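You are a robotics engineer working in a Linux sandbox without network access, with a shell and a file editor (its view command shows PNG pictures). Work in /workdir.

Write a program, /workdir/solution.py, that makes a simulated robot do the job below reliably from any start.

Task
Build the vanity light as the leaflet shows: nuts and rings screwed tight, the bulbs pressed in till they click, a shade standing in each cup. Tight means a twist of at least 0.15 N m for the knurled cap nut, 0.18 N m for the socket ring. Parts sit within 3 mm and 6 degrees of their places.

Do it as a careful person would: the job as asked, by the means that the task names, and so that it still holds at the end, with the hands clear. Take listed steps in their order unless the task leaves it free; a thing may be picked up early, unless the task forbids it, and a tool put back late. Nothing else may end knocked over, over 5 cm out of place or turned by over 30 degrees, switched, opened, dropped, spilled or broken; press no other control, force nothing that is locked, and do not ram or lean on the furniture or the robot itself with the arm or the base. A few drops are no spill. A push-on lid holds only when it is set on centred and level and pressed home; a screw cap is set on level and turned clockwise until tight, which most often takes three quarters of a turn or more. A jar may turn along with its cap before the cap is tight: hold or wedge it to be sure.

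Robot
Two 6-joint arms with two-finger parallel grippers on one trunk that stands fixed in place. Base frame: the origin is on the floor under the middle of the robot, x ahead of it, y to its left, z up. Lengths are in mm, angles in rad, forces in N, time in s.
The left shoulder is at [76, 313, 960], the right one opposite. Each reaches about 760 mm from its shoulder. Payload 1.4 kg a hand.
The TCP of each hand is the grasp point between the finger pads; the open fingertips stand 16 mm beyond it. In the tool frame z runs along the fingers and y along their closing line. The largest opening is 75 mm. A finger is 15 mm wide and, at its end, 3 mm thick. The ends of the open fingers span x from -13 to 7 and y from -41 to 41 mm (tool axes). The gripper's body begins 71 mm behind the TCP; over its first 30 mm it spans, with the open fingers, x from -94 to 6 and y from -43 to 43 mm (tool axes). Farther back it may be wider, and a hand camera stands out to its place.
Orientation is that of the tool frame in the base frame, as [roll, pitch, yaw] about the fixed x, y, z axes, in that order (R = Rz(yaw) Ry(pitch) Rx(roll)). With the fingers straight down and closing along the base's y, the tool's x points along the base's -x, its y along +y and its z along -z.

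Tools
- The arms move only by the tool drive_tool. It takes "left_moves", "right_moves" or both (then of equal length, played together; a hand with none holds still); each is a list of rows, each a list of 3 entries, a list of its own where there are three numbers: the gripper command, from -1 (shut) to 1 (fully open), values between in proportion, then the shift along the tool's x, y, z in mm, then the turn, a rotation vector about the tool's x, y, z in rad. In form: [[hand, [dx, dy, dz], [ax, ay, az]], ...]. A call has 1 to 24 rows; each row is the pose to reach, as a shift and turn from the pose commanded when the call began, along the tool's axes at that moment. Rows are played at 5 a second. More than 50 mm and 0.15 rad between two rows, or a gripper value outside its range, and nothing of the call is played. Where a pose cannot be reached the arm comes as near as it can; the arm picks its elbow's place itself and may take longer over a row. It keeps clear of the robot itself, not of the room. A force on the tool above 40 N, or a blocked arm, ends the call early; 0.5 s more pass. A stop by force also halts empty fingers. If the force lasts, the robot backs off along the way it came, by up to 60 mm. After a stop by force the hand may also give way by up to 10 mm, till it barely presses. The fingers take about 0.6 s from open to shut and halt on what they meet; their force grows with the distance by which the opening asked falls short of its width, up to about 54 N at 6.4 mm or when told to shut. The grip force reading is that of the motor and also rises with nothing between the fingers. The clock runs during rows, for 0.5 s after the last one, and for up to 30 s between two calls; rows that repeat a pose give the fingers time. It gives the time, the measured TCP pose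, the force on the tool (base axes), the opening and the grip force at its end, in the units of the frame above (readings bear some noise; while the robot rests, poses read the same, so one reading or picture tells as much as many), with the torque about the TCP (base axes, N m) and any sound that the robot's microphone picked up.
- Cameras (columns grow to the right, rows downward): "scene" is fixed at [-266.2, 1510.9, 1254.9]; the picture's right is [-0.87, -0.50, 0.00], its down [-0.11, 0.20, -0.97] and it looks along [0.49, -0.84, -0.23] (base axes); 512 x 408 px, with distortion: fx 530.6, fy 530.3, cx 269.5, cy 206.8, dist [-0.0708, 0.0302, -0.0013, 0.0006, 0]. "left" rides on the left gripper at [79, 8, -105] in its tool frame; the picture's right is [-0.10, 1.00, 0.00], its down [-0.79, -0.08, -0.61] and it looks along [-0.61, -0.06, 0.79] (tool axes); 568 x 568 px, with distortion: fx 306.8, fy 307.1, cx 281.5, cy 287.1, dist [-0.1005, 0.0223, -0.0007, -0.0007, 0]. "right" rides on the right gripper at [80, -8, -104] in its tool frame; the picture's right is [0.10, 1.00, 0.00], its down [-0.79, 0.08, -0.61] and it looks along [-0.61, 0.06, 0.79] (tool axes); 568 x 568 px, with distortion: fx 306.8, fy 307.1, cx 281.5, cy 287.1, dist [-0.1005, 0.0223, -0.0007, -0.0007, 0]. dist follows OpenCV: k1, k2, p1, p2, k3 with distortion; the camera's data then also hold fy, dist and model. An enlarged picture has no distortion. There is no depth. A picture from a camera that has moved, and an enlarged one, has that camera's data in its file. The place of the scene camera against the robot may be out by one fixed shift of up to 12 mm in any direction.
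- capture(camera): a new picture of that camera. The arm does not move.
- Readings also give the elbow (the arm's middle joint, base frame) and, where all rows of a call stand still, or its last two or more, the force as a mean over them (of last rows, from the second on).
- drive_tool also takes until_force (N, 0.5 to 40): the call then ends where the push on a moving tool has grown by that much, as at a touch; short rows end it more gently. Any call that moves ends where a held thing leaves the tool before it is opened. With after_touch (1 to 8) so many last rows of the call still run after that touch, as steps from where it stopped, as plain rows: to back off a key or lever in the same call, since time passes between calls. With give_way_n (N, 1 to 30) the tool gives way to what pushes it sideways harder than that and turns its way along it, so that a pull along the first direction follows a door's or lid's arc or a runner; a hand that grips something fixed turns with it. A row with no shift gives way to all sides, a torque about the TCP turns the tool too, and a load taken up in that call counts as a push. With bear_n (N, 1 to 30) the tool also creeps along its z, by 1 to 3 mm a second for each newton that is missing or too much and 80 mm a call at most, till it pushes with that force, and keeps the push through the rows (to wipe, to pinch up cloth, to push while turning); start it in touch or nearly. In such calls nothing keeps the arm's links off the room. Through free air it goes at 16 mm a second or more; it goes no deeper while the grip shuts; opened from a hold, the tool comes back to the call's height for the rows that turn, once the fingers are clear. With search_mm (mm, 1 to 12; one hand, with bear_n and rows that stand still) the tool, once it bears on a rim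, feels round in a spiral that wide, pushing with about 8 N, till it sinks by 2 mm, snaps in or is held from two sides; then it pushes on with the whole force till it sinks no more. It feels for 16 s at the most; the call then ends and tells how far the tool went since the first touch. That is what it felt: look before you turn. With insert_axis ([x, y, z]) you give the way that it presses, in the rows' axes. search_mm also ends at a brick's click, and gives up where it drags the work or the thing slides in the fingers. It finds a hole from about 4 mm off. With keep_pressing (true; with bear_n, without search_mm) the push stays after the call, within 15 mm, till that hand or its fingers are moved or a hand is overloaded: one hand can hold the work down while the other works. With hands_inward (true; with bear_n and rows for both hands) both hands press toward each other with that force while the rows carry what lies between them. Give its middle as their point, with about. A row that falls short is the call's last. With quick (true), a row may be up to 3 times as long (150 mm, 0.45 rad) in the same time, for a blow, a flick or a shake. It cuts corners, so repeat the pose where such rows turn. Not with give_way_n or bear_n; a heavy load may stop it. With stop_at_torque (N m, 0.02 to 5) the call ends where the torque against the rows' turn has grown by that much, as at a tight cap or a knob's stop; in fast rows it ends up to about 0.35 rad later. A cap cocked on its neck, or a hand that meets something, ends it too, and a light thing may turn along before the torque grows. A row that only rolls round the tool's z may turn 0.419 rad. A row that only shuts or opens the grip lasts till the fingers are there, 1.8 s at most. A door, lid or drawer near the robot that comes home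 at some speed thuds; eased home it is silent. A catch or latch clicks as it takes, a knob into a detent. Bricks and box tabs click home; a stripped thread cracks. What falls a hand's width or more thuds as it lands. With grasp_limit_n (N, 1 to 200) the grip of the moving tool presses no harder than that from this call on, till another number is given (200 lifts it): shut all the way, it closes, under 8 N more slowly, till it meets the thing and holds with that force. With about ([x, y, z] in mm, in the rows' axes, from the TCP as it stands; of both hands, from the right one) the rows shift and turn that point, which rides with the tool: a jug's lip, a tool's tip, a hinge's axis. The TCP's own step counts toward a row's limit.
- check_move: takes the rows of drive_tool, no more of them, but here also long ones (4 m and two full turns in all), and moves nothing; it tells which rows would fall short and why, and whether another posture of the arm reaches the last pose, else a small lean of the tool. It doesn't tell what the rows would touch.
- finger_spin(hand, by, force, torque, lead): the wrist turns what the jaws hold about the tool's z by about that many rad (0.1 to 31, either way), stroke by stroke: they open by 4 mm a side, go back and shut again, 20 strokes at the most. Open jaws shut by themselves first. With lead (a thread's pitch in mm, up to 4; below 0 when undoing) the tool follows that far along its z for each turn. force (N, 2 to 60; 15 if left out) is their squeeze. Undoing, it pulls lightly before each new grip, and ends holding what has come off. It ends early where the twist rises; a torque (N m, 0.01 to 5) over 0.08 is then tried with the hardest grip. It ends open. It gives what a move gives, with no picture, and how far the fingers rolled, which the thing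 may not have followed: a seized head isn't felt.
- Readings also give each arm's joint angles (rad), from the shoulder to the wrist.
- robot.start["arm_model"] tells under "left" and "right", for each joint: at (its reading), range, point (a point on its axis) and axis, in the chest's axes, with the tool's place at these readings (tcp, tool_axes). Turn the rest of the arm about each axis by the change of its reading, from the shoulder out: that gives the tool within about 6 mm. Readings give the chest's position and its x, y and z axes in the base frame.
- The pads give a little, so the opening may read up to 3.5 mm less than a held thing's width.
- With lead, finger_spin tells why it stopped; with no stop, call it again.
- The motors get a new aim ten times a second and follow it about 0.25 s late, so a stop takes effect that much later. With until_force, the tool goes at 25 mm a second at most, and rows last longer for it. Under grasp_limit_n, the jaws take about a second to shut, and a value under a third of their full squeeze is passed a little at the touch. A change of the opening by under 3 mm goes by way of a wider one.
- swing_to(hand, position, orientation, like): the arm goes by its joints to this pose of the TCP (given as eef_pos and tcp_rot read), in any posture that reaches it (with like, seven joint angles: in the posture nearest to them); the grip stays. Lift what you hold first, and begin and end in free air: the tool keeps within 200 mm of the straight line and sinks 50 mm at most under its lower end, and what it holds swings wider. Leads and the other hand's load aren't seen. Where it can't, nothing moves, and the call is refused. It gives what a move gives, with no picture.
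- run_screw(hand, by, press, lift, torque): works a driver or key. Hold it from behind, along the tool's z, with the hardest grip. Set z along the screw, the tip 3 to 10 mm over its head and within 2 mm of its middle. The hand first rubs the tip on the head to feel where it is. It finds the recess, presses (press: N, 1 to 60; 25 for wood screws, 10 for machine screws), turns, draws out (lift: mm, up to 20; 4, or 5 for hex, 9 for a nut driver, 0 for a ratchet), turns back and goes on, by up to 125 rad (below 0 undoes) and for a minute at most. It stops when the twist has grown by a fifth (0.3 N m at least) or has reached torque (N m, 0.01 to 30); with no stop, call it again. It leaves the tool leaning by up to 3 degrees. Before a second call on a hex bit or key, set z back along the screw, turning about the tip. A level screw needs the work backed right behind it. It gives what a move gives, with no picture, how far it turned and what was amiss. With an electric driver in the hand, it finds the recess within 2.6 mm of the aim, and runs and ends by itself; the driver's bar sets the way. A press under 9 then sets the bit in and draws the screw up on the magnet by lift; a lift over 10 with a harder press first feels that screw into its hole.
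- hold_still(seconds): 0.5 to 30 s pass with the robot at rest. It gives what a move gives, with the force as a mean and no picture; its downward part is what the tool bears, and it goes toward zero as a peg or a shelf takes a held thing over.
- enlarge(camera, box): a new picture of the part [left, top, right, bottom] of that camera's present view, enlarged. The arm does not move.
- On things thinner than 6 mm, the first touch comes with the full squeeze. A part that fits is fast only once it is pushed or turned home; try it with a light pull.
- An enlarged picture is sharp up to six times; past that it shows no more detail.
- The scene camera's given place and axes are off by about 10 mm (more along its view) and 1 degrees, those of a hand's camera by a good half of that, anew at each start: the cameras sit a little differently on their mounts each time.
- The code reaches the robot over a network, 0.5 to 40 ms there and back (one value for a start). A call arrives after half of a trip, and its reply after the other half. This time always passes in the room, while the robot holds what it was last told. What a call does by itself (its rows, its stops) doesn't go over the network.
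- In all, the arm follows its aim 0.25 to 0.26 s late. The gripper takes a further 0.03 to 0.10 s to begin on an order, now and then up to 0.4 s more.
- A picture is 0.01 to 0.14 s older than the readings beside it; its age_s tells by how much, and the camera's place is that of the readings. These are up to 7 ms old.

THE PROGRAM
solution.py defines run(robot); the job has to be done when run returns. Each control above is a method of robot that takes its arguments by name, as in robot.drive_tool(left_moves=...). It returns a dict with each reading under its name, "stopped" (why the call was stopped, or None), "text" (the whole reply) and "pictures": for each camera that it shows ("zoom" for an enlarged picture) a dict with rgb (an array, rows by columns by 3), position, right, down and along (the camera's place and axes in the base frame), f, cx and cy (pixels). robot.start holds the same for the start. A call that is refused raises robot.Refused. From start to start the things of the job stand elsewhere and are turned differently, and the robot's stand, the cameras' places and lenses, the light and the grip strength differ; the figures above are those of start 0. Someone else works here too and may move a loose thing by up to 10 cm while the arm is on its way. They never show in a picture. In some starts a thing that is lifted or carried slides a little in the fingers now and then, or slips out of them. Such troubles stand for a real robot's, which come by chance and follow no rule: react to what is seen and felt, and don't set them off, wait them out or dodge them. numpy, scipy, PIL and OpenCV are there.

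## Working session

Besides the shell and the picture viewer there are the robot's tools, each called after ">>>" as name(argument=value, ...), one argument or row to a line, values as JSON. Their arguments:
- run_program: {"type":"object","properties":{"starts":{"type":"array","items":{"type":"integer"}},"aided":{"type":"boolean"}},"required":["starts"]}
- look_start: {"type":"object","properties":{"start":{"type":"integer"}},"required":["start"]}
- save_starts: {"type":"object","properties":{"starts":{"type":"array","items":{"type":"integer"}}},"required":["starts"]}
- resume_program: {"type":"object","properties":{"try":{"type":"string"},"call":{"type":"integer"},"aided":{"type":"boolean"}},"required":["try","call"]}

Start 0 reads:
t: 0.0
left_eef_pos: [242.6, 485.2, 993.1]
left_tcp_rot: [3.138, -0.002, -3.133]
left_contact_force: [0.0, -0.4, 0.1]
left_wrist_torque: [0.04, -0.02, -0.04]
left_grip_width: 74.9
left_finger_force: 0.1
left_joint angles: [-0.684, 0.079, 0.0, 1.691, 1.37, 1.574, -0.675]
left_elbow: [93.5, 327.3, 1223.1]
right_eef_pos: [280.5, -436.3, 991.5]
right_tcp_rot: [-3.14, -0.006, 3.129]
right_contact_force: [0.6, 0.7, 0.7]
right_wrist_torque: [-0.01, 0.03, 0.04]
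right_grip_width: 74.8
right_finger_force: 0.1
right_joint angles: [-0.475, 0.103, 0.0, 1.674, 1.372, 1.574, -0.463]
right_elbow: [103.5, -320.4, 1224.7]
chest position: [-0.1, -0.1, 959.8]
chest axes: [[1.0, 0.0, 0.0], [0.0, 1.0, 0.0], [0.0, 0.0, 1.0]]
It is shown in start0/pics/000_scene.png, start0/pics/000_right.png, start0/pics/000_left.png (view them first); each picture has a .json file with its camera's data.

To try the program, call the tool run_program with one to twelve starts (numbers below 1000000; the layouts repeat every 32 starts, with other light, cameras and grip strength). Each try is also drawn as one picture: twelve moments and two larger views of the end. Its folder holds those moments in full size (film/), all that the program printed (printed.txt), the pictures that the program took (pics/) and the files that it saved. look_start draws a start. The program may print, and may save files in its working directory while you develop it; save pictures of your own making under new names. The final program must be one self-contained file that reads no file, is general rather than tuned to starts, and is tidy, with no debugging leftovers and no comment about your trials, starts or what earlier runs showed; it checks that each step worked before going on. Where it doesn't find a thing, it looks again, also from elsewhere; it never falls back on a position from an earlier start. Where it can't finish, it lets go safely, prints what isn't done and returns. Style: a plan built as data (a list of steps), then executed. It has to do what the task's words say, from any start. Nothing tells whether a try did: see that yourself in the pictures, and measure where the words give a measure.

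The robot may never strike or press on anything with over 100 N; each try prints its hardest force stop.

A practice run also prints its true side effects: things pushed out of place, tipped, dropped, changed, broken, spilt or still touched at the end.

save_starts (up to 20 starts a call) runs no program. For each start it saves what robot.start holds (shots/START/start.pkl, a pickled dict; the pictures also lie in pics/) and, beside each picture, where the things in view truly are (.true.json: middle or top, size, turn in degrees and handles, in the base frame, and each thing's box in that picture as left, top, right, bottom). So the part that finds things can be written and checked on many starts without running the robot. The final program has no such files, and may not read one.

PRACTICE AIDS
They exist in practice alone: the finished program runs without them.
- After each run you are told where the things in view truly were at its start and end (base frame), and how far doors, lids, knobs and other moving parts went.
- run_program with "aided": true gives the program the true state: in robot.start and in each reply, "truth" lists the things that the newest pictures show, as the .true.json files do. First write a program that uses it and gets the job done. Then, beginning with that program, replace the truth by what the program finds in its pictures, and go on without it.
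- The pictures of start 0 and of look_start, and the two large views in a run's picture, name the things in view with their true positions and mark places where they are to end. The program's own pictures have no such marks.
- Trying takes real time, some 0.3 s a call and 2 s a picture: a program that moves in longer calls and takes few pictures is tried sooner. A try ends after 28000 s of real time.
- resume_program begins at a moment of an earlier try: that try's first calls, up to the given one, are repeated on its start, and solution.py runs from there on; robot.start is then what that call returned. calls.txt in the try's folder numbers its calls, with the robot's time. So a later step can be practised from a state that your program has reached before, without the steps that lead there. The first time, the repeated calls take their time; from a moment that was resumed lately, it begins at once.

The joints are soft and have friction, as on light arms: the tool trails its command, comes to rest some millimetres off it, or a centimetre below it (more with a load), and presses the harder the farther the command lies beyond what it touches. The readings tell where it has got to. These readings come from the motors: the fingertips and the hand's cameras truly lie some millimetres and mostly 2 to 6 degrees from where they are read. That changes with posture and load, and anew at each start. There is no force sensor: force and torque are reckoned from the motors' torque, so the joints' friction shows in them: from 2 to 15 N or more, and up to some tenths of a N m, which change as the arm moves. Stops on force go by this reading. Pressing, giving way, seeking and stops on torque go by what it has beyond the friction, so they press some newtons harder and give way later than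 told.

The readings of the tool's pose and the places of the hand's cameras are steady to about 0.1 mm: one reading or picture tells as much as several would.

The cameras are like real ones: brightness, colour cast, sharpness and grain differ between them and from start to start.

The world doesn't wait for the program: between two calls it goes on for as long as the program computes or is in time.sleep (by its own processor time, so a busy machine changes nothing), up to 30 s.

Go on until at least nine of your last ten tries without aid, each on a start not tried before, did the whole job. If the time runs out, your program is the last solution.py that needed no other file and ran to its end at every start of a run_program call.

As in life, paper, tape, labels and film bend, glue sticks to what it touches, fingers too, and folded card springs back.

```bash
cd /workdir; ls -laR . | head -50; cat start0/pics/*.json; nproc; free -g; python3 -c "import cv2, scipy, numpy; print(cv2.__version__, scipy.__version__, numpy.__version__)"; pip list 2>/dev/null
```

```text
.:
total 16
drwxr-xr-x  4 agent agent 4096 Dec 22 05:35 .
drwxr-xr-x 22 root  root  4096 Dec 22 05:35 ..
drwxr-xr-x  2 agent agent 4096 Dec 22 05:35 pics
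drwxr-xr-x  3 agent agent 4096 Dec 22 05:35 start0

./pics:
total 8
drwxr-xr-x 2 agent agent 4096 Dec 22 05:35 .
drwxr-xr-x 4 agent agent 4096 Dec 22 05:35 ..

./start0:
total 12
drwxr-xr-x 3 agent agent 4096 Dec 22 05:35 .
drwxr-xr-x 4 agent agent 4096 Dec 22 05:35 ..
drwxr-xr-x 2 agent agent 4096 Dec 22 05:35 pics

./start0/pics:
total 1200
drwxr-xr-x 2 agent agent   4096 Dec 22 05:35 .
drwxr-xr-x 3 agent agent   4096 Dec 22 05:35 ..
-rw-r--r-- 1 agent agent    275 Jan  1  1970 000_left.json
-rw-r--r-- 1 agent agent 439662 Jan  1  1970 000_left.png
-rw-r--r-- 1 agent agent    276 Jan  1  1970 000_right.json
-rw-r--r-- 1 agent agent 420290 Jan  1  1970 000_right.png
-rw-r--r-- 1 agent agent    277 Jan  1  1970 000_scene.json
-rw-r--r-- 1 agent agent 343415 Jan  1  1970 000_scene.png
{"position": [164.5, 491.7, 1098.3], "right": [0.0883, 0.9961, 0.0028], "down": [0.7892, -0.0717, 0.61], "along": [0.6078, -0.0517, -0.7924], "f": 306.8, "cx": 281.5, "cy": 287.1, "fy": 307.1, "dist": [-0.1005, 0.0223, -0.0007, -0.0007, 0], "model": "radial", "age_s": 0.021}{"position": [202.5, -443.6, 1097.2], "right": [-0.0858, 0.9963, -0.0005], "down": [0.792, 0.0685, 0.6067], "along": [0.6044, 0.0516, -0.795], "f": 306.8, "cx": 281.5, "cy": 287.1, "fy": 307.1, "dist": [-0.1005, 0.0223, -0.0007, -0.0007, 0], "model": "radial", "age_s": 0.031}{"position": [-266.2, 1510.9, 1254.9], "right": [-0.8667, -0.4988, 0.0], "down": [-0.1128, 0.196, -0.9741], "along": [0.4859, -0.8443, -0.2261], "f": 530.6, "cx": 269.5, "cy": 206.8, "fy": 530.3, "dist": [-0.0708, 0.0302, -0.0013, 0.0006, 0], "model": "radial", "age_s": 0.035}2
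               total        used        free      shared  buff/cache   available
Mem:               3           0           3           0           0           3
Swap:              0           0           0
4.12.0 1.16.1 2.3.5
```

View /workdir/start0/pics/000_scene.png

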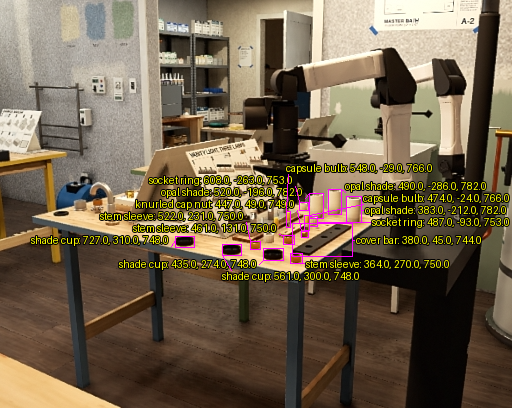

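View /workdir/start0/pics/000_right.png

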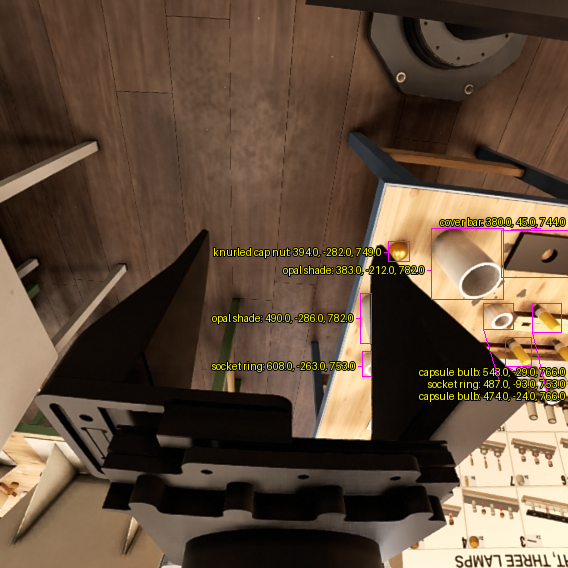

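View /workdir/start0/pics/000_left.png

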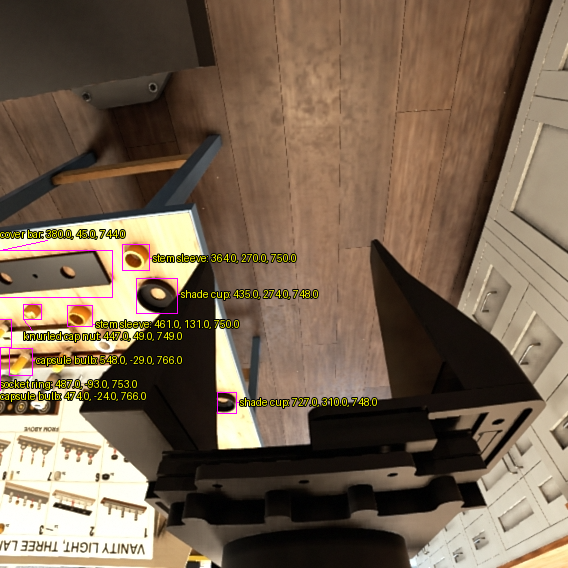

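>>> save_starts(
  starts=[0,1,2,3,4,5,6,7,8,9,10,11,12,13,14,15],
)

```text
shots/0: start.pkl, pics/000_scene.true.json, pics/000_right.true.json, pics/000_left.true.json
shots/1: start.pkl, pics/000_scene.true.json, pics/000_right.true.json, pics/000_left.true.json
shots/2: start.pkl, pics/000_scene.true.json, pics/000_right.true.json, pics/000_left.true.json
shots/3: start.pkl, pics/000_scene.true.json, pics/000_right.true.json, pics/000_left.true.json
shots/4: start.pkl, pics/000_scene.true.json, pics/000_right.true.json, pics/000_left.true.json
shots/5: start.pkl, pics/000_scene.true.json, pics/000_right.true.json, pics/000_left.true.json
shots/6: start.pkl, pics/000_scene.true.json, pics/000_right.true.json, pics/000_left.true.json
shots/7: start.pkl, pics/000_scene.true.json, pics/000_right.true.json, pics/000_left.true.json
shots/8: start.pkl, pics/000_scene.true.json, pics/000_right.true.json, pics/000_left.true.json
shots/9: start.pkl, pics/000_scene.true.json, pics/000_right.true.json, pics/000_left.true.json
shots/10: start.pkl, pics/000_scene.true.json, pics/000_right.true.json, pics/000_left.true.json
shots/11: start.pkl, pics/000_scene.true.json, pics/000_right.true.json, pics/000_left.true.json
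shots/12: start.pkl, pics/000_scene.true.json, pics/000_right.true.json, pics/000_left.true.json
shots/13: start.pkl, pics/000_scene.true.json, pics/000_right.true.json, pics/000_left.true.json
shots/14: start.pkl, pics/000_scene.true.json, pics/000_right.true.json, pics/000_left.true.json
shots/15: start.pkl, pics/000_scene.true.json, pics/000_right.true.json, pics/000_left.true.json
```

>>> look_start(
  start=1,
)

```text
t: 0.0
left_eef_pos: [302.5, 256.2, 994.4]
left_tcp_rot: [3.133, 0.002, 3.134]
left_contact_force: [0.0, 0.5, 0.2]
left_wrist_torque: [0.01, -0.01, 0.0]
left_grip_width: 75.0
left_finger_force: 0.1
left_joint angles: [0.159, 0.068, 0.0, 1.698, 1.375, 1.58, 0.152]
left_elbow: [98.6, 292.7, 1222.9]
right_eef_pos: [264.5, -66.5, 996.8]
right_tcp_rot: [-3.141, 0.012, -3.125]
right_contact_force: [-0.4, 0.1, 0.2]
right_wrist_torque: [0.03, 0.0, 0.0]
right_grip_width: 75.1
right_finger_force: 0.0
right_joint angles: [0.759, 0.26, 0.0, 1.461, 1.412, 1.578, 0.744]
right_elbow: [122.4, -238.6, 1216.1]
chest position: [-0.1, -0.1, 959.8]
chest axes: [[1.0, 0.0, 0.0], [0.0, 1.0, 0.0], [0.0, 0.0, 1.0]]
pictures: runs/002_start1/pics/000_scene.png, runs/002_start1/pics/000_right.png, runs/002_start1/pics/000_left.png
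```

```bash
cd /workdir; ls -R shots/0; cat shots/0/pics/000_scene.true.json; echo; cat shots/0/pics/000_right.true.json; python3 -c "
import pickle
s=pickle.load(open('shots/0/start.pkl','rb'))
for k,v in s.items():
    if k!='pictures': print(k,repr(v))
    else:
        for c,p in v.items(): print(c,{a:(b if a!='rgb' else b.shape) for a,b in p.items()})
"
```

```text
shots/0:
pics
start.pkl

shots/0/pics:
000_left.json
000_left.png
000_left.true.json
000_right.json
000_right.png
000_right.true.json
000_scene.json
000_scene.png
000_scene.true.json
{"time_s": 0.0, "things": [{"name": "cover bar", "centre": [380.0, 45.0, 744.0], "size": [330.0, 56.0, 9.0], "yaw": -90.0, "tilt": 0, "foot_top_z": [740.0, 749.0], "box": [292, 223, 352, 256]}, {"name": "stem sleeve", "centre": [364.0, 270.0, 750.0], "size": [30.0, 30.0, 20.0], "yaw": -100.0, "tilt": 0, "foot_top_z": [740.0, 760.0], "box": [290, 253, 302, 263]}, {"name": "shade cup", "centre": [435.0, 274.0, 748.0], "size": [58.0, 58.0, 16.0], "yaw": -89.0, "tilt": 0, "foot_top_z": [740.0, 756.0], "box": [263, 248, 283, 260]}, {"name": "opal shade", "centre": [520.0, -196.0, 782.0], "size": [49.0, 49.0, 85.0], "yaw": -145.0, "tilt": 0, "foot_top_z": [740.0, 825.0], "box": [309, 193, 323, 218]}, {"name": "stem sleeve", "centre": [461.0, 131.0, 750.0], "size": [30.0, 30.0, 20.0], "yaw": -12.0, "tilt": 0, "foot_top_z": [740.0, 760.0], "box": [283, 235, 294, 244]}, {"name": "shade cup", "centre": [561.0, 300.0, 748.0], "size": [58.0, 58.0, 16.0], "yaw": 107.0, "tilt": 0, "foot_top_z": [740.0, 756.0], "box": [222, 244, 241, 255]}, {"name": "opal shade", "centre": [383.0, -212.0, 782.0], "size": [49.0, 49.0, 85.0], "yaw": 157.0, "tilt": 0, "foot_top_z": [740.0, 825.0], "box": [346, 196, 361, 222]}, {"name": "stem sleeve", "centre":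 [522.0, 231.0, 750.0], "size": [30.0, 30.0, 20.0], "yaw": 3.0, "tilt": 0, "foot_top_z": [740.0, 760.0], "box": [250, 241, 260, 249]}, {"name": "shade cup", "centre": [727.0, 310.0, 748.0], "size": [58.0, 58.0, 16.0], "yaw": -179.0, "tilt": 0, "foot_top_z": [740.0, 756.0], "box": [175, 236, 194, 247]}, {"name": "opal shade", "centre": [490.0, -286.0, 782.0], "size": [49.0, 49.0, 85.0], "yaw": 73.0, "tilt": 0, "foot_top_z": [740.0, 825.0], "box": [328, 189, 341, 214]}, {"name": "knurled cap nut", "centre": [447.0, 49.0, 749.0], "size": [23.0, 23.0, 19.0], "yaw": -113.0, "tilt": 0, "foot_top_z": [740.0, 759.0], "box": [301, 231, 308, 237]}, {"name": "knurled cap nut", "centre": [394.0, -282.0, 749.0], "size": [23.0, 23.0, 19.0], "yaw": -144.0, "tilt": 0, "foot_top_z": [740.0, 759.0]}, {"name": "socket ring", "centre": [608.0, -263.0, 753.0], "size": [33.0, 33.0, 26.0], "yaw": 114.0, "tilt": 0, "foot_top_z": [740.0, 766.0], "box": [299, 202, 308, 210]}, {"name": "capsule bulb", "centre": [548.0, -29.0, 766.0], "size": [16.0, 16.0, 53.0], "yaw": -46.0, "tilt": 0, "foot_top_z": [740.0, 793.0], "box": [286, 211, 290, 227]}, {"name": "socket ring", "centre": [487.0, -93.0, 753.0], "size": [33.0, 33.0, 26.0], "yaw": -99.0, "tilt": 0, "foot_top_z": [740.0, 766.0], "box": [309, 216, 317, 226]}, {"name": "capsule bulb", "centre": [474.0, -24.0, 766.0], "size": [16.0, 16.0, 53.0], "yaw": 168.0, "tilt": 0, "foot_top_z": [740.0, 793.0], "box": [304, 215, 309, 230]}]}
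{"time_s": 0.0, "things": [{"name": "cover bar", "centre": [380.0, 45.0, 744.0], "size": [330.0, 56.0, 9.0], "yaw": -90.0, "tilt": 0, "foot_top_z": [740.0, 749.0], "box": [501, 230, 580, 277]}, {"name": "stem sleeve", "centre": [364.0, 270.0, 750.0], "size": [30.0, 30.0, 20.0], "yaw": -100.0, "tilt": 0, "foot_top_z": [740.0, 760.0]}, {"name": "shade cup", "centre": [435.0, 274.0, 748.0], "size": [58.0, 58.0, 16.0], "yaw": -89.0, "tilt": 0, "foot_top_z": [740.0, 756.0]}, {"name": "opal shade", "centre": [520.0, -196.0, 782.0], "size": [49.0, 49.0, 85.0], "yaw": -145.0, "tilt": 0, "foot_top_z": [740.0, 825.0]}, {"name": "stem sleeve", "centre": [461.0, 131.0, 750.0], "size": [30.0, 30.0, 20.0], "yaw": -12.0, "tilt": 0, "foot_top_z": [740.0, 760.0]}, {"name": "shade cup", "centre": [561.0, 300.0, 748.0], "size": [58.0, 58.0, 16.0], "yaw": 107.0, "tilt": 0, "foot_top_z": [740.0, 756.0]}, {"name": "opal shade", "centre": [383.0, -212.0, 782.0], "size": [49.0, 49.0, 85.0], "yaw": 157.0, "tilt": 0, "foot_top_z": [740.0, 825.0], "box": [431, 228, 503, 299]}, {"name": "stem sleeve", "centre": [522.0, 231.0, 750.0], "size": [30.0, 30.0, 20.0], "yaw": 3.0, "tilt": 0, "foot_top_z": [740.0, 760.0]}, {"name": "shade cup", "centre": [727.0, 310.0, 748.0], "size": [58.0, 58.0, 16.0], "yaw": -179.0, "tilt": 0, "foot_top_z": [740.0, 756.0]}, {"name": "opal shade", "centre": [490.0, -286.0, 782.0], "size": [49.0, 49.0, 85.0], "yaw": 73.0, "tilt": 0, "foot_top_z": [740.0, 825.0], "box": [360, 293, 371, 343]}, {"name": "knurled cap nut", "centre": [447.0, 49.0, 749.0], "size": [23.0, 23.0, 19.0], "yaw": -113.0, "tilt": 0, "foot_top_z": [740.0, 759.0]}, {"name": "knurled cap nut", "centre": [394.0, -282.0, 749.0], "size": [23.0, 23.0, 19.0], "yaw": -144.0, "tilt": 0, "foot_top_z": [740.0, 759.0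], "box": [388, 241, 409, 261]}, {"name": "socket ring", "centre": [608.0, -263.0, 753.0], "size": [33.0, 33.0, 26.0], "yaw": 114.0, "tilt": 0, "foot_top_z": [740.0, 766.0], "box": [362, 351, 371, 376]}, {"name": "capsule bulb", "centre": [548.0, -29.0, 766.0], "size": [16.0, 16.0, 53.0], "yaw": -46.0, "tilt": 0, "foot_top_z": [740.0, 793.0], "box": [505, 337, 531, 366]}, {"name": "socket ring", "centre": [487.0, -93.0, 753.0], "size": [33.0, 33.0, 26.0], "yaw": -99.0, "tilt": 0, "foot_top_z": [740.0, 766.0], "box": [483, 303, 513, 329]}, {"name": "capsule bulb", "centre": [474.0, -24.0, 766.0], "size": [16.0, 16.0, 53.0], "yaw": 168.0, "tilt": 0, "foot_top_z": [740.0, 793.0], "box": [532, 303, 561, 332]}]}stopped None
text 't: 0.0\nleft_eef_pos: [242.6, 485.2, 993.1]\nleft_tcp_rot: [3.138, -0.002, -3.133]\nleft_contact_force: [0.0, -0.4, 0.1]\nleft_wrist_torque: [0.04, -0.02, -0.04]\nleft_grip_width: 74.9\nleft_finger_force: 0.1\nleft_joint angles: [-0.684, 0.079, 0.0, 1.691, 1.37, 1.574, -0.675]\nleft_elbow: [93.5, 327.3, 1223.1]\nright_eef_pos: [280.5, -436.3, 991.5]\nright_tcp_rot: [-3.14, -0.006, 3.129]\nright_contact_force: [0.6, 0.7, 0.7]\nright_wrist_torque: [-0.01, 0.03, 0.04]\nright_grip_width: 74.8\nright_finger_force: 0.1\nright_joint angles: [-0.475, 0.103, 0.0, 1.674, 1.372, 1.574, -0.463]\nright_elbow: [103.5, -320.4, 1224.7]\nchest position: [-0.1, -0.1, 959.8]\nchest axes: [[1.0, 0.0, 0.0], [0.0, 1.0, 0.0], [0.0, 0.0, 1.0]]'
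t 0.0
left_eef_pos [242.6, 485.2, 993.1]
left_tcp_rot [3.138, -0.002, -3.133]
left_contact_force [0.0, -0.4, 0.1]
left_wrist_torque [0.04, -0.02, -0.04]
left_grip_width 74.9
left_finger_force 0.1
left_joint angles [-0.684, 0.079, 0.0, 1.691, 1.37, 1.574, -0.675]
left_elbow [93.5, 327.3, 1223.1]
right_eef_pos [280.5, -436.3, 991.5]
right_tcp_rot [-3.14, -0.006, 3.129]
right_contact_force [0.6, 0.7, 0.7]
right_wrist_torque [-0.01, 0.03, 0.04]
right_grip_width 74.8
right_finger_force 0.1
right_joint angles [-0.475, 0.103, 0.0, 1.674, 1.372, 1.574, -0.463]
right_elbow [103.5, -320.4, 1224.7]
chest position [-0.1, -0.1, 959.8]
chest axes [[1.0, 0.0, 0.0], [0.0, 1.0, 0.0], [0.0, 0.0, 1.0]]
scene {'position': array([-266.2, 1510.9, 1254.9]), 'right': array([-0.8667, -0.4988,  0.    ]), 'down': array([-0.1128,  0.196 , -0.9741]), 'along': array([ 0.4859, -0.8443, -0.2261]), 'f': 530.6, 'cx': 269.5, 'cy': 206.8, 'fy': 530.3, 'dist': array([-0.0708,  0.0302, -0.0013,  0.0006,  0.    ]), 'model': 'radial', 'age_s': 0.035, 'rgb': (408, 512, 3)}
right {'position': array([ 202.5, -443.6, 1097.2]), 'right': array([-8.580e-02,  9.963e-01, -5.000e-04]), 'down': array([0.792 , 0.0685, 0.6067]), 'along': array([ 0.6044,  0.0516, -0.795 ]), 'f': 306.8, 'cx': 281.5, 'cy': 287.1, 'fy': 307.1, 'dist': array([-0.1005,  0.0223, -0.0007, -0.0007,  0.    ]), 'model': 'radial', 'age_s': 0.031, 'rgb': (568, 568, 3)}
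left {'position': array([ 164.5,  491.7, 1098.3]), 'right': array([0.0883, 0.9961, 0.0028]), 'down': array([ 0.7892, -0.0717,  0.61  ]), 'along': array([ 0.6078, -0.0517, -0.7924]), 'f': 306.8, 'cx': 281.5, 'cy': 287.1, 'fy': 307.1, 'dist': array([-0.1005,  0.0223, -0.0007, -0.0007,  0.    ]), 'model': 'radial', 'age_s': 0.021, 'rgb': (568, 568, 3)}
arm_model {'left': {'at': [-0.68417, 0.07889, 0.0, 1.69175, 1.37061, 1.57411, -0.67597], 'range': [[-2.58309, 3.01942], [-1.53589, 2.05949], [0.0, 0.0], [0.03491, 3.05433], [-1.53589, 1.53589], [0.03491, 3.10669], [-2.05949, 2.05949]], 'point': [[60.0, 300.0, -40.9], [75.5, 312.6, 0.0], [75.5, 312.6, 0.0], [91.6, 325.8, 263.2], [286.9, 485.1, 273.4], [317.5, 510.1, 199.4], [286.9, 485.2, 164.1]], 'axis': [[0.0, 0.0, -1.0], [-0.6321, 0.7749, 0.0], [0.0, 0.0, 0.0], [-0.6321, 0.7749, 0.0], [-0.6321, 0.7749, 0.0], [0.7749, 0.6321, 0.0004], [0.0019, -0.0029, 1.0]], 'slides': [False, False, False, False, False, False, False], 'tcp': [242.6, 485.2, 33.2], 'tool_axes': [[-1.0, -0.0083, 0.0018], [-0.0083, 1.0, 0.0029], [-0.0019, 0.0029, -1.0]]}, 'right': {'at': [-0.47456, 0.10245, 0.0, 1.67325, 1.37131, 1.57481, -0.46216], 'range': [[-2.58309, 3.01942], [-1.53589, 2.05949], [0.0, 0.0], [0.03491, 3.05433], [-1.53589, 1.53589], [0.03491, 3.10669], [-2.05949, 2.05949]], 'point': [[60.0, -300.0, -40.9], [77.8, -309.1, 0.0], [77.8, -309.1, 0.0], [101.8, -321.5, 262.6], [326.1, -436.7, 271.5], [360.8, -454.6, 197.3], [325.5, -436.5, 162.2]], 'axis': [[0.0, 0.0, 1.0], [0.457, 0.8895, 0.0], [0.0, 0.0, 0.0], [0.457, 0.8895, 0.0], [0.457, 0.8895, 0.0], [-0.8895, 0.457, 0.0053], [-0.0066, -0.0011, -1.0]], 'slides': [False, False, False, False, False, False, False], 'tcp': [280.6, -436.1, 31.5], 'tool_axes': [[-0.9999, 0.0125, 0.0065], [0.0125, 0.9999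, -0.0012], [-0.0066, -0.0011, -1.0]]}}
```

View /workdir/runs/002_start1/pics/000_right.png

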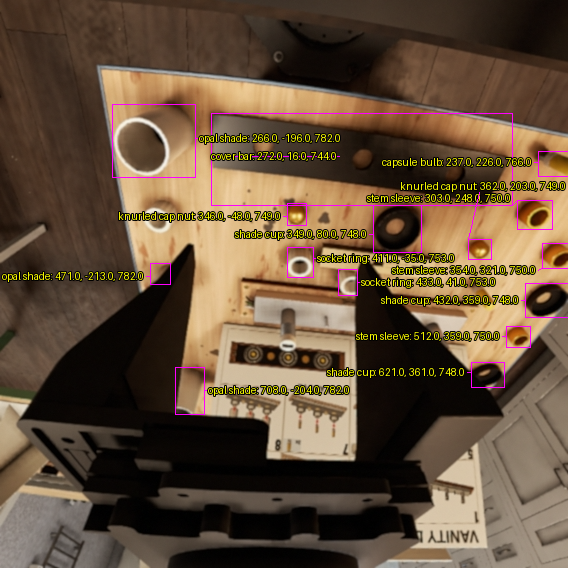

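View /workdir/runs/002_start1/pics/000_scene.png

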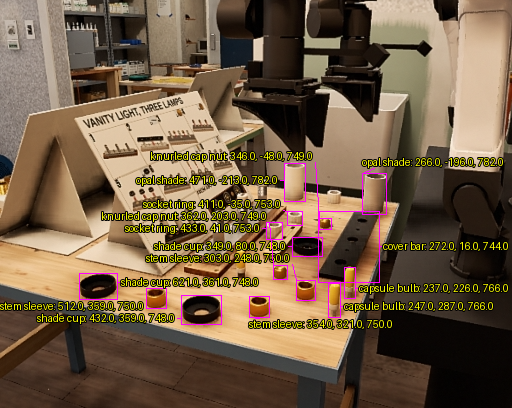

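```bash
cd /workdir; mkdir -p dev view; cat > dev/mont.py <<'E'
import pickle,numpy as np,cv2,json
ims=[]
for i in range(16):
    s=pickle.load(open(f'shots/{i}/start.pkl','rb'))
    im=s['pictures']['scene']['rgb'].copy()
    cv2.putText(im,str(i),(5,25),0,0.8,(255,255,0),2)
    ims.append(im)
    print(i,s['pictures']['scene']['position'],s['left_eef_pos'],s['right_eef_pos'],s['chest position'], s['pictures']['left']['f'],s['pictures']['left']['rgb'].shape,s['pictures']['scene']['rgb'].shape, s['pictures']['scene']['f'])
    t=json.load(open(f'shots/{i}/pics/000_scene.true.json'))['things']
    print('   ',[(x['name'],[int(v) for v in x['centre']],x['yaw'] if x['name']=='cover bar' else '') for x in t])
ims=[cv2.resize(im,(512,408)) for im in ims]
M=np.vstack([np.hstack(ims[r*4:r*4+4]) for r in range(4)])
cv2.imwrite('view/m.png',M[:,:,::-1])
E
python3 dev/mont.py
```

```text
0 [-266.2 1510.9 1254.9] [242.6, 485.2, 993.1] [280.5, -436.3, 991.5] [-0.1, -0.1, 959.8] 306.8 (568, 568, 3) (408, 512, 3) 530.6
    [('cover bar', [380, 45, 744], -90.0), ('stem sleeve', [364, 270, 750], ''), ('shade cup', [435, 274, 748], ''), ('opal shade', [520, -196, 782], ''), ('stem sleeve', [461, 131, 750], ''), ('shade cup', [561, 300, 748], ''), ('opal shade', [383, -212, 782], ''), ('stem sleeve', [522, 231, 750], ''), ('shade cup', [727, 310, 748], ''), ('opal shade', [490, -286, 782], ''), ('knurled cap nut', [447, 49, 749], ''), ('knurled cap nut', [394, -282, 749], ''), ('socket ring', [608, -263, 753], ''), ('capsule bulb', [548, -29, 766], ''), ('socket ring', [487, -93, 753], ''), ('capsule bulb', [474, -24, 766], '')]
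1 [ 134.5  906.2 1144.7] [302.5, 256.2, 994.4] [264.5, -66.5, 996.8] [-0.1, -0.1, 959.8] 306.8 (568, 568, 3) (408, 512, 3) 482.6
    [('cover bar', [272, 16, 744], -90.0), ('stem sleeve', [303, 248, 750], ''), ('shade cup', [349, 80, 748], ''), ('opal shade', [266, -196, 782], ''), ('stem sleeve', [354, 321, 750], ''), ('shade cup', [432, 359, 748], ''), ('opal shade', [471, -213, 782], ''), ('stem sleeve', [512, 359, 750], ''), ('shade cup', [621, 361, 748], ''), ('opal shade', [708, -204, 782], ''), ('knurled cap nut', [362, 203, 749], ''), ('knurled cap nut', [346, -48, 749], ''), ('socket ring', [433, 41, 753], ''), ('capsule bulb', [237, 226, 766], ''), ('socket ring', [411, -35, 753], ''), ('capsule bulb', [247, 287, 766], '')]
2 [  71.7  698.1 1156.5] [307.1, 128.6, 994.5] [296.0, -149.9, 994.1] [0.1, 0.0, 960.2] 306.8 (568, 568, 3) (408, 512, 3) 510.7
    [('cover bar', [311, -72, 744], -90.0), ('stem sleeve', [464, 122, 750], ''), ('shade cup', [336, 181, 748], ''), ('opal shade', [354, -361, 782], ''), ('stem sleeve', [423, 180, 750], ''), ('shade cup', [490, 229, 748], ''), ('opal shade', [405, -282, 782], ''), ('stem sleeve', [397, -34, 750], ''), ('shade cup', [557, 145, 748], ''), ('opal shade', [692, -353, 782], ''), ('knurled cap nut', [379, 59, 749], ''), ('knurled cap nut', [510, -293, 749], ''), ('socket ring', [455, -187, 753], ''), ('capsule bulb', [344, -298, 766], ''), ('socket ring', [390, -199, 753], ''), ('capsule bulb', [297, -300, 766], '')]
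3 [ 144.9  823.2 1198.1] [300.0, 144.9, 994.9] [282.4, -430.9, 992.1] [-0.0, -0.2, 960.0] 306.8 (568, 568, 3) (408, 512, 3) 500.5
    [('cover bar', [368, 14, 744], -87.0), ('stem sleeve', [503, 117, 750], ''), ('shade cup', [401, 312, 748], ''), ('opal shade', [368, -206, 782], ''), ('stem sleeve', [442, 121, 750], ''), ('shade cup', [506, 192, 748], ''), ('opal shade', [473, -256, 782], ''), ('stem sleeve', [555, 266, 750], ''), ('shade cup', [685, 299, 748], ''), ('opal shade', [587, -258, 782], ''), ('knurled cap nut', [530, -20, 749], ''), ('knurled cap nut', [671, -292, 749], ''), ('socket ring', [443, -62, 753], ''), ('capsule bulb', [632, -77, 766], ''), ('socket ring', [546, -177, 753], ''), ('capsule bulb', [430, -188, 766], '')]
4 [ 5.0000e-01 -7.6050e+02  1.2847e+03] [289.0, 425.9, 991.7] [317.9, -235.1, 993.8] [0.1, -0.0, 960.1] 306.8 (568, 568, 3) (408, 512, 3) 441.0
    [('cover bar', [328, -80, 744], -90.0), ('stem sleeve', [399, 144, 750], ''), ('shade cup', [321, 211, 748], ''), ('opal shade', [421, -349, 782], ''), ('stem sleeve', [412, 45, 750], ''), ('shade cup', [455, 210, 748], ''), ('opal shade', [501, -326, 782], ''), ('stem sleeve', [342, 139, 750], ''), ('shade cup', [561, 164, 748], ''), ('opal shade', [697, -382, 782], ''), ('knurled cap nut', [628, 177, 749], ''), ('knurled cap nut', [347, -315, 749], ''), ('socket ring', [437, -199, 753], ''), ('capsule bulb', [561, -294, 766], ''), ('socket ring', [340, -379, 753], ''), ('capsule bulb', [410, -253, 766], '')]
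5 [  69.4  739.1 1325.3] [259.8, 85.0, 995.3] [243.4, -483.1, 991.7] [0.0, -0.0, 960.1] 306.8 (568, 568, 3) (408, 512, 3) 514.1
    [('cover bar', [328, -30, 744], -90.0), ('stem sleeve', [340, 243, 750], ''), ('shade cup', [407, 77, 748], ''), ('opal shade', [372, -275, 782], ''), ('stem sleeve', [398, 3, 750], ''), ('shade cup', [466, 178, 748], ''), ('opal shade', [504, -279, 782], ''), ('stem sleeve', [527, 251, 750], ''), ('shade cup', [741, 267, 748], ''), ('opal shade', [585, -287, 782], ''), ('knurled cap nut', [404, 179, 749], ''), ('knurled cap nut', [694, -311, 749], ''), ('socket ring', [461, -186, 753], ''), ('capsule bulb', [495, -133, 766], ''), ('socket ring', [413, -124, 753], ''), ('capsule bulb', [492, -43, 766], '')]
6 [ -50.7  834.6 1074.9] [244.7, 484.9, 990.9] [279.6, -441.4, 992.4] [-0.1, -0.1, 960.1] 306.8 (568, 568, 3) (408, 512, 3) 453.1
    [('cover bar', [320, 18, 744], -92.0), ('stem sleeve', [421, 198, 750], ''), ('shade cup', [411, 294, 748], ''), ('opal shade', [334, -223, 782], ''), ('stem sleeve', [279, 282, 750], ''), ('shade cup', [689, 299, 748], ''), ('opal shade', [485, -270, 782], ''), ('stem sleeve', [486, 0, 750], ''), ('shade cup', [590, 293, 748], ''), ('opal shade', [567, -254, 782], ''), ('knurled cap nut', [402, 108, 749], ''), ('knurled cap nut', [407, -251, 749], ''), ('socket ring', [425, -204, 753], ''), ('capsule bulb', [507, 233, 766], ''), ('socket ring', [454, -105, 753], ''), ('capsule bulb', [326, 241, 766], '')]
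7 [ 150.  -781.9 1259.5] [270.7, 449.2, 992.6] [306.8, -126.8, 994.8] [0.0, -0.0, 959.9] 306.8 (568, 568, 3) (408, 512, 3) 459.4
    [('cover bar', [362, -94, 744], -91.0), ('stem sleeve', [488, 120, 750], ''), ('shade cup', [483, 199, 748], ''), ('opal shade', [437, -401, 782], ''), ('stem sleeve', [538, -11, 750], ''), ('shade cup', [585, 182, 748], ''), ('opal shade', [539, -348, 782], ''), ('stem sleeve', [429, -103, 750], ''), ('shade cup', [752, 201, 748], ''), ('opal shade', [452, -250, 782], ''), ('knurled cap nut', [437, 64, 749], ''), ('knurled cap nut', [428, -312, 749], ''), ('socket ring', [433, -41, 753], ''), ('capsule bulb', [549, -166, 766], ''), ('socket ring', [352, -341, 753], ''), ('capsule bulb', [530, -102, 766], '')]
8 [  18.   795.7 1068.1] [274.8, 442.1, 993.1] [248.7, -481.6, 994.4] [-0.0, -0.1, 960.0] 306.8 (568, 568, 3) (408, 512, 3) 469.6
    [('cover bar', [319, -30, 744], -86.0), ('stem sleeve', [511, 263, 750], ''), ('shade cup', [330, 230, 748], ''), ('opal shade', [455, -335, 782], ''), ('stem sleeve', [405, 131, 750], ''), ('shade cup', [425, 254, 748], ''), ('opal shade', [308, -327, 782], ''), ('stem sleeve', [409, 69, 750], ''), ('shade cup', [636, 227, 748], ''), ('opal shade', [587, -340, 782], ''), ('knurled cap nut', [462, 185, 749], ''), ('knurled cap nut', [386, -256, 749], ''), ('socket ring', [381, -318, 753], ''), ('capsule bulb', [475, 72, 748], ''), ('socket ring', [304, -256, 753], ''), ('capsule bulb', [449, -141, 766], '')]
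9 [ 219.7   -6.2 1835.6] [274.5, 446.7, 991.8] [250.4, -479.4, 992.5] [0.0, -0.2, 959.9] 306.8 (568, 568, 3) (408, 512, 3) 370.7
    [('cover bar', [369, -19, 744], -88.0), ('stem sleeve', [362, 201, 750], ''), ('shade cup', [435, 238, 748], ''), ('opal shade', [489, -228, 782], ''), ('stem sleeve', [454, 146, 750], ''), ('shade cup', [523, 249, 748], ''), ('opal shade', [536, -304, 782], ''), ('stem sleeve', [447, -51, 750], ''), ('shade cup', [627, 245, 748], ''), ('opal shade', [613, -264, 782], ''), ('knurled cap nut', [433, 13, 749], ''), ('knurled cap nut', [680, -300, 749], ''), ('socket ring', [458, -308, 753], ''), ('capsule bulb', [456, 64, 766], ''), ('socket ring', [463, -155, 753], ''), ('capsule bulb', [614, 179, 766], '')]
10 [ -11.8 -777.6 1167. ] [294.4, 411.1, 991.2] [297.7, -258.2, 993.9] [-0.0, 0.0, 959.9] 306.8 (568, 568, 3) (408, 512, 3) 462.9
    [('cover bar', [327, -79, 744], -91.0), ('stem sleeve', [386, 127, 750], ''), ('shade cup', [445, 191, 748], ''), ('opal shade', [329, -374, 782], ''), ('stem sleeve', [334, 189, 750], ''), ('shade cup', [543, 197, 748], ''), ('opal shade', [442, -272, 782], ''), ('stem sleeve', [308, 124, 750], ''), ('shade cup', [472, 31, 748], ''), ('opal shade', [571, -366, 782], ''), ('knurled cap nut', [306, 237, 749], ''), ('knurled cap nut', [405, 20, 749], ''), ('socket ring', [496, -378, 753], ''), ('capsule bulb', [492, -40, 766], ''), ('socket ring', [444, -196, 753], ''), ('capsule bulb', [563, 111, 766], '')]
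11 [-335.  -985.8 1403.8] [278.1, 436.2, 991.5] [302.9, -135.6, 994.0] [-0.1, -0.2, 960.0] 306.8 (568, 568, 3) (408, 512, 3) 530.6
    [('cover bar', [271, -105, 744], -90.0), ('stem sleeve', [270, 152, 750], ''), ('shade cup', [336, 152, 748], ''), ('opal shade', [350, -259, 782], ''), ('shade cup', [422, 136, 748], ''), ('opal shade', [358, -364, 782], ''), ('stem sleeve', [395, 54, 750], ''), ('shade cup', [529, 180, 748], ''), ('opal shade', [488, -373, 782], ''), ('knurled cap nut', [433, -112, 749], ''), ('knurled cap nut', [374, -428, 749], ''), ('socket ring', [273, -399, 753], ''), ('capsule bulb', [428, -198, 766], ''), ('socket ring', [253, -324, 753], ''), ('capsule bulb', [342, -116, 766], ''), ('socket ring', [357, -10, 753], '')]
12 [ -76.6 -798.1 1071.2] [277.0, 436.8, 991.0] [243.4, -486.5, 993.2] [0.1, -0.2, 959.8] 306.8 (568, 568, 3) (408, 512, 3) 473.8
    [('cover bar', [309, -40, 744], -89.0), ('stem sleeve', [676, 221, 750], ''), ('shade cup', [377, 246, 748], ''), ('opal shade', [377, -289, 782], ''), ('stem sleeve', [472, 82, 750], ''), ('shade cup', [478, 236, 748], ''), ('opal shade', [449, -164, 782], ''), ('stem sleeve', [343, 164, 750], ''), ('shade cup', [575, 248, 748], ''), ('opal shade', [511, -298, 782], ''), ('knurled cap nut', [475, 161, 749], ''), ('knurled cap nut', [371, 55, 749], ''), ('socket ring', [696, -296, 753], ''), ('capsule bulb', [584, -16, 766], ''), ('socket ring', [406, 113, 753], ''), ('capsule bulb', [436, -243, 766], '')]
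13 [ 220.8 -826.9 1165.3] [276.5, 438.1, 991.7] [302.5, -136.4, 994.4] [-0.0, 0.0, 959.9] 306.8 (568, 568, 3) (408, 512, 3) 423.2
    [('cover bar', [371, -99, 744], -90.0), ('stem sleeve', [467, 222, 750], ''), ('shade cup', [372, 211, 748], ''), ('opal shade', [432, -365, 782], ''), ('stem sleeve', [404, 115, 750], ''), ('shade cup', [530, 182, 748], ''), ('opal shade', [511, -301, 782], ''), ('stem sleeve', [498, 56, 750], ''), ('shade cup', [619, 222, 748], ''), ('opal shade', [735, -337, 782], ''), ('knurled cap nut', [522, 105, 749], ''), ('knurled cap nut', [442, 12, 749], ''), ('socket ring', [436, -112, 753], ''), ('socket ring', [457, -183, 753], ''), ('capsule bulb', [590, -316, 766], ''), ('socket ring', [341, -335, 753], '')]
14 [ -45.6 -656.2 1091.1] [287.2, 425.9, 992.7] [342.9, -254.9, 994.6] [0.1, 0.2, 960.0] 306.8 (568, 568, 3) (408, 512, 3) 436.9
    [('cover bar', [424, -3, 744], -90.0), ('stem sleeve', [566, 180, 750], ''), ('shade cup', [414, 260, 748], ''), ('opal shade', [544, -197, 782], ''), ('stem sleeve', [492, -124, 750], ''), ('shade cup', [633, 252, 748], ''), ('opal shade', [770, -302, 782], ''), ('stem sleeve', [496, 73, 750], ''), ('shade cup', [741, 241, 748], ''), ('opal shade', [635, -258, 782], ''), ('knurled cap nut', [490, 293, 749], ''), ('knurled cap nut', [480, -260, 749], ''), ('socket ring', [571, -333, 753], ''), ('capsule bulb', [497, -49, 766], ''), ('socket ring', [537, -279, 753], ''), ('capsule bulb', [444, -329, 766], '')]
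15 [ 167.1  800.1 1261.5] [311.3, 114.5, 995.6] [265.1, -462.1, 991.3] [0.1, -0.2, 960.0] 306.8 (568, 568, 3) (408, 512, 3) 501.2
    [('cover bar', [323, 12, 744], -88.0), ('stem sleeve', [421, 192, 750], ''), ('shade cup', [322, 254, 748], ''), ('opal shade', [485, -241, 782], ''), ('stem sleeve', [395, 119, 750], ''), ('shade cup', [424, 292, 748], ''), ('opal shade', [599, -268, 782], ''), ('stem sleeve', [498, 224, 750], ''), ('shade cup', [621, 295, 748], ''), ('opal shade', [569, -194, 782], ''), ('knurled cap nut', [686, 300, 749], ''), ('knurled cap nut', [539, -318, 749], ''), ('socket ring', [417, -140, 753], ''), ('capsule bulb', [490, -46, 754], ''), ('socket ring', [304, -237, 753], ''), ('capsule bulb', [457, 143, 766], '')]
```

View /workdir/view/m.png

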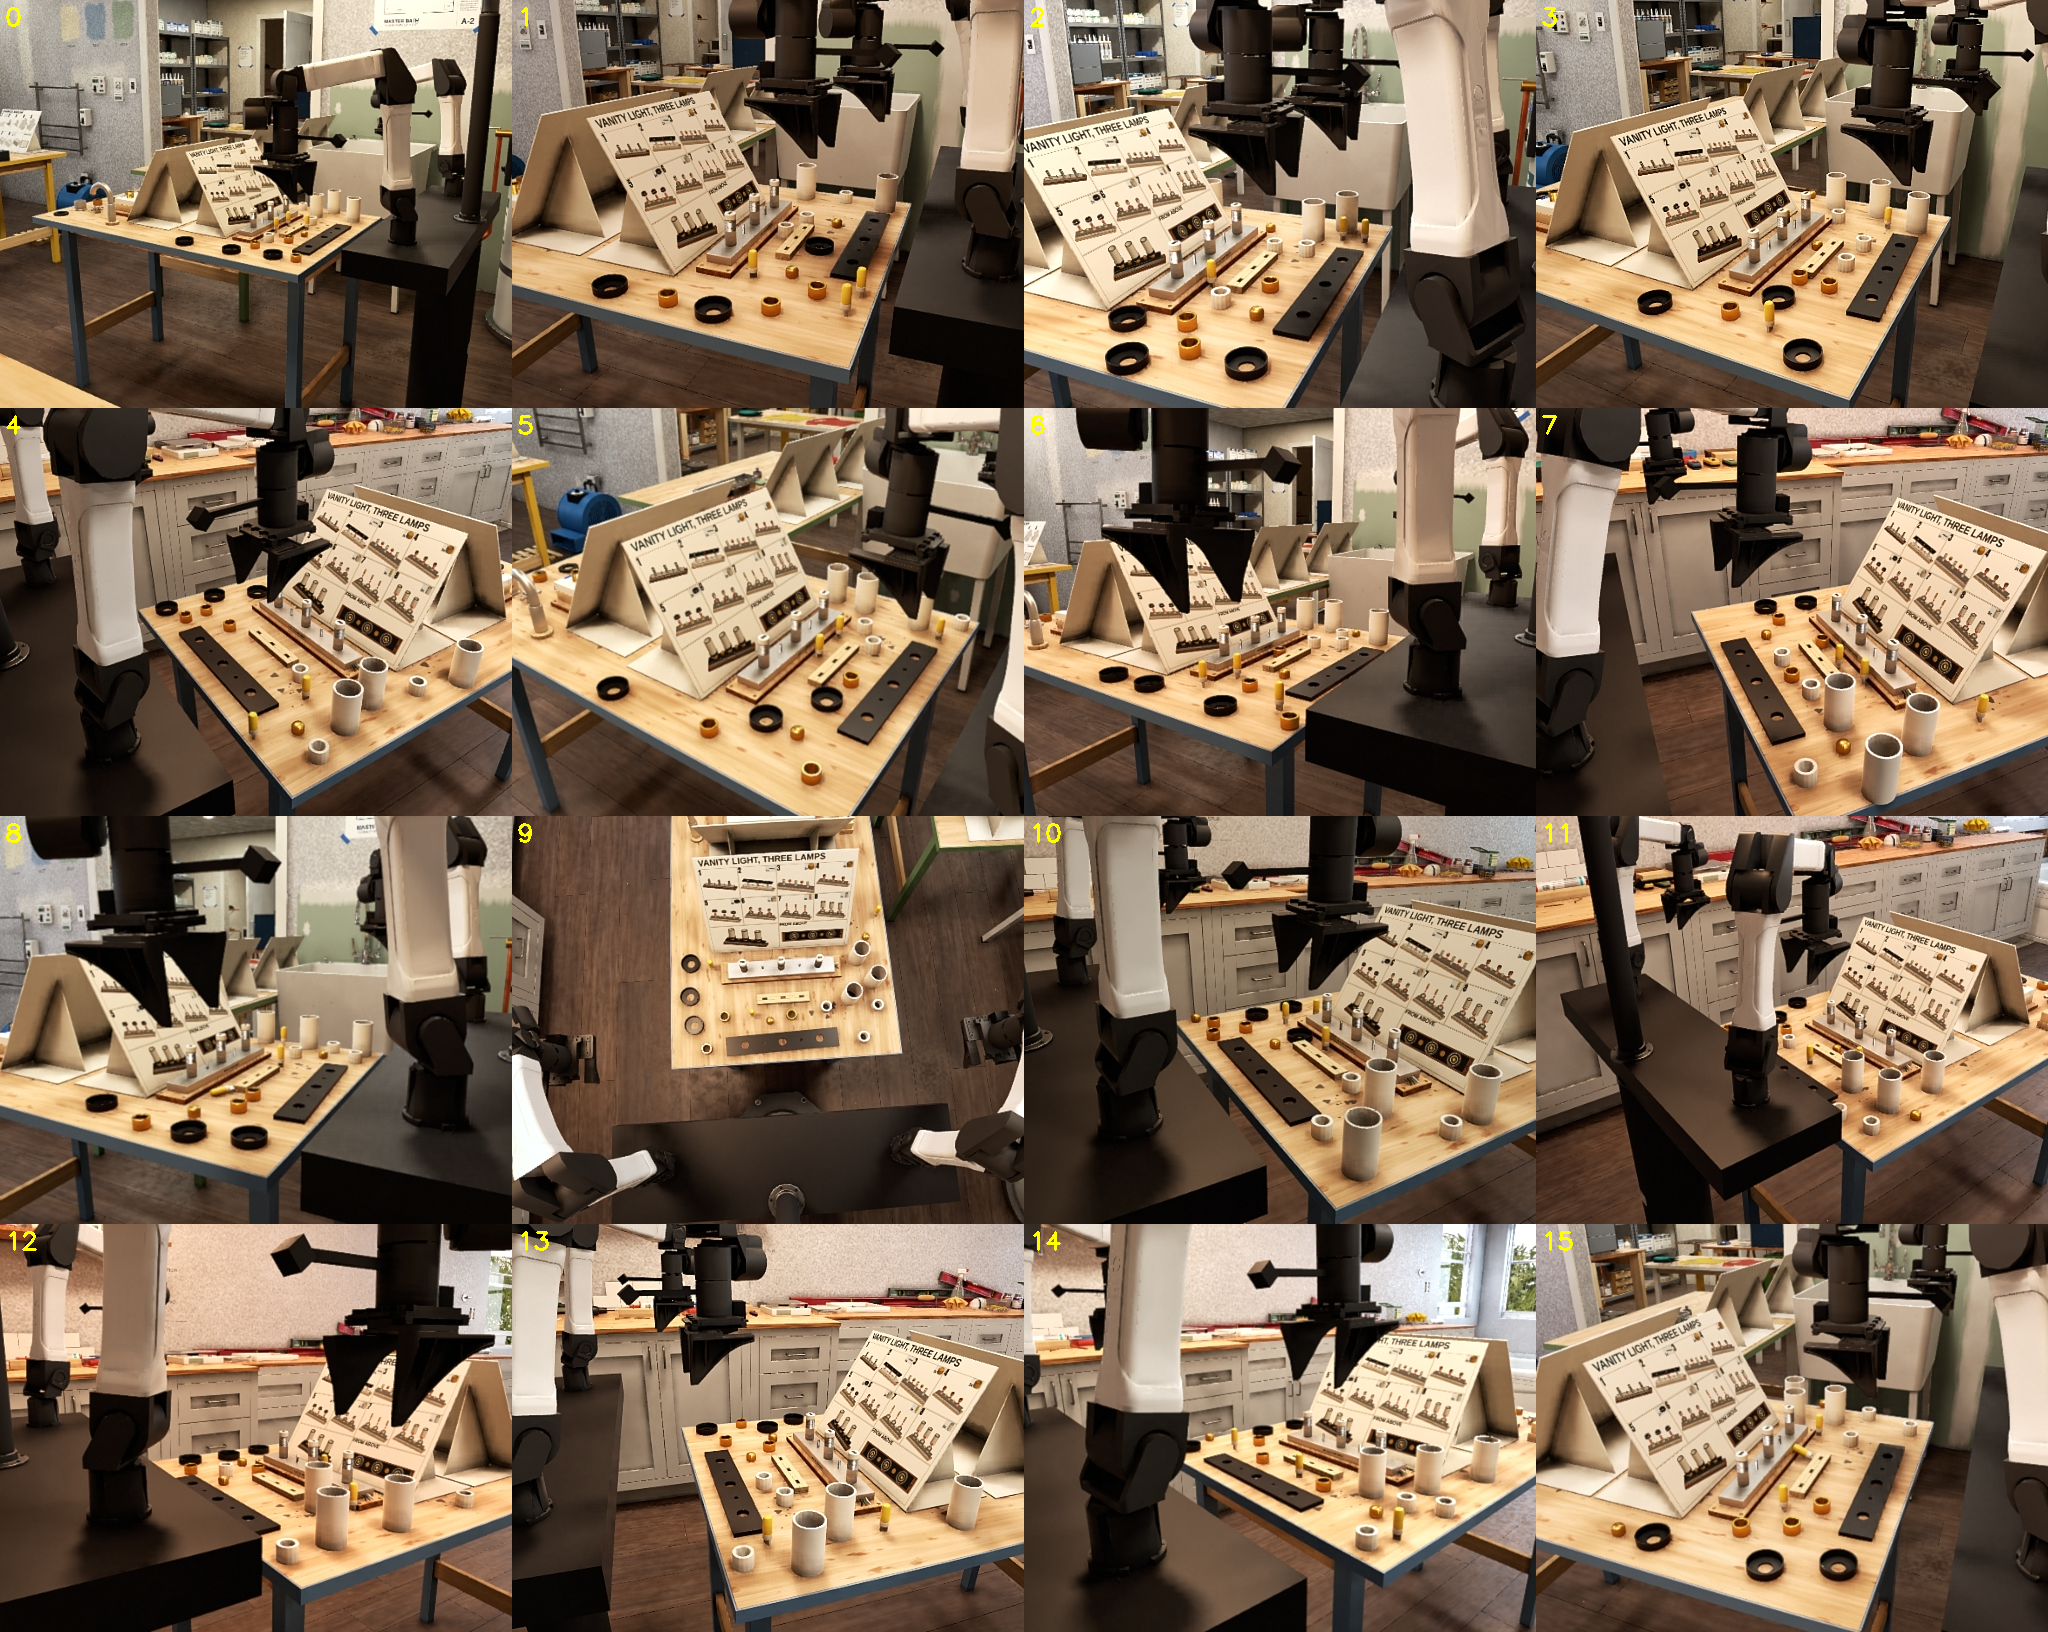

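```bash
cd /workdir; cat > solution.py <<'E'
def run(robot):
    for box in ([170,20,360,140],[175,30,265,90],[260,30,350,90],[180,70,270,135],[260,70,350,135],[200,130,340,200],[150,100,400,260]):
        r=robot.enlarge(camera="scene",box=box)
        print(r['text'][-300:], {k:(v if k!='rgb' else v.shape) for k,v in r['pictures']['zoom'].items()})
    print(dir(robot))
    print(robot.start.get('truth'))
E
```

```text
(no output)
```

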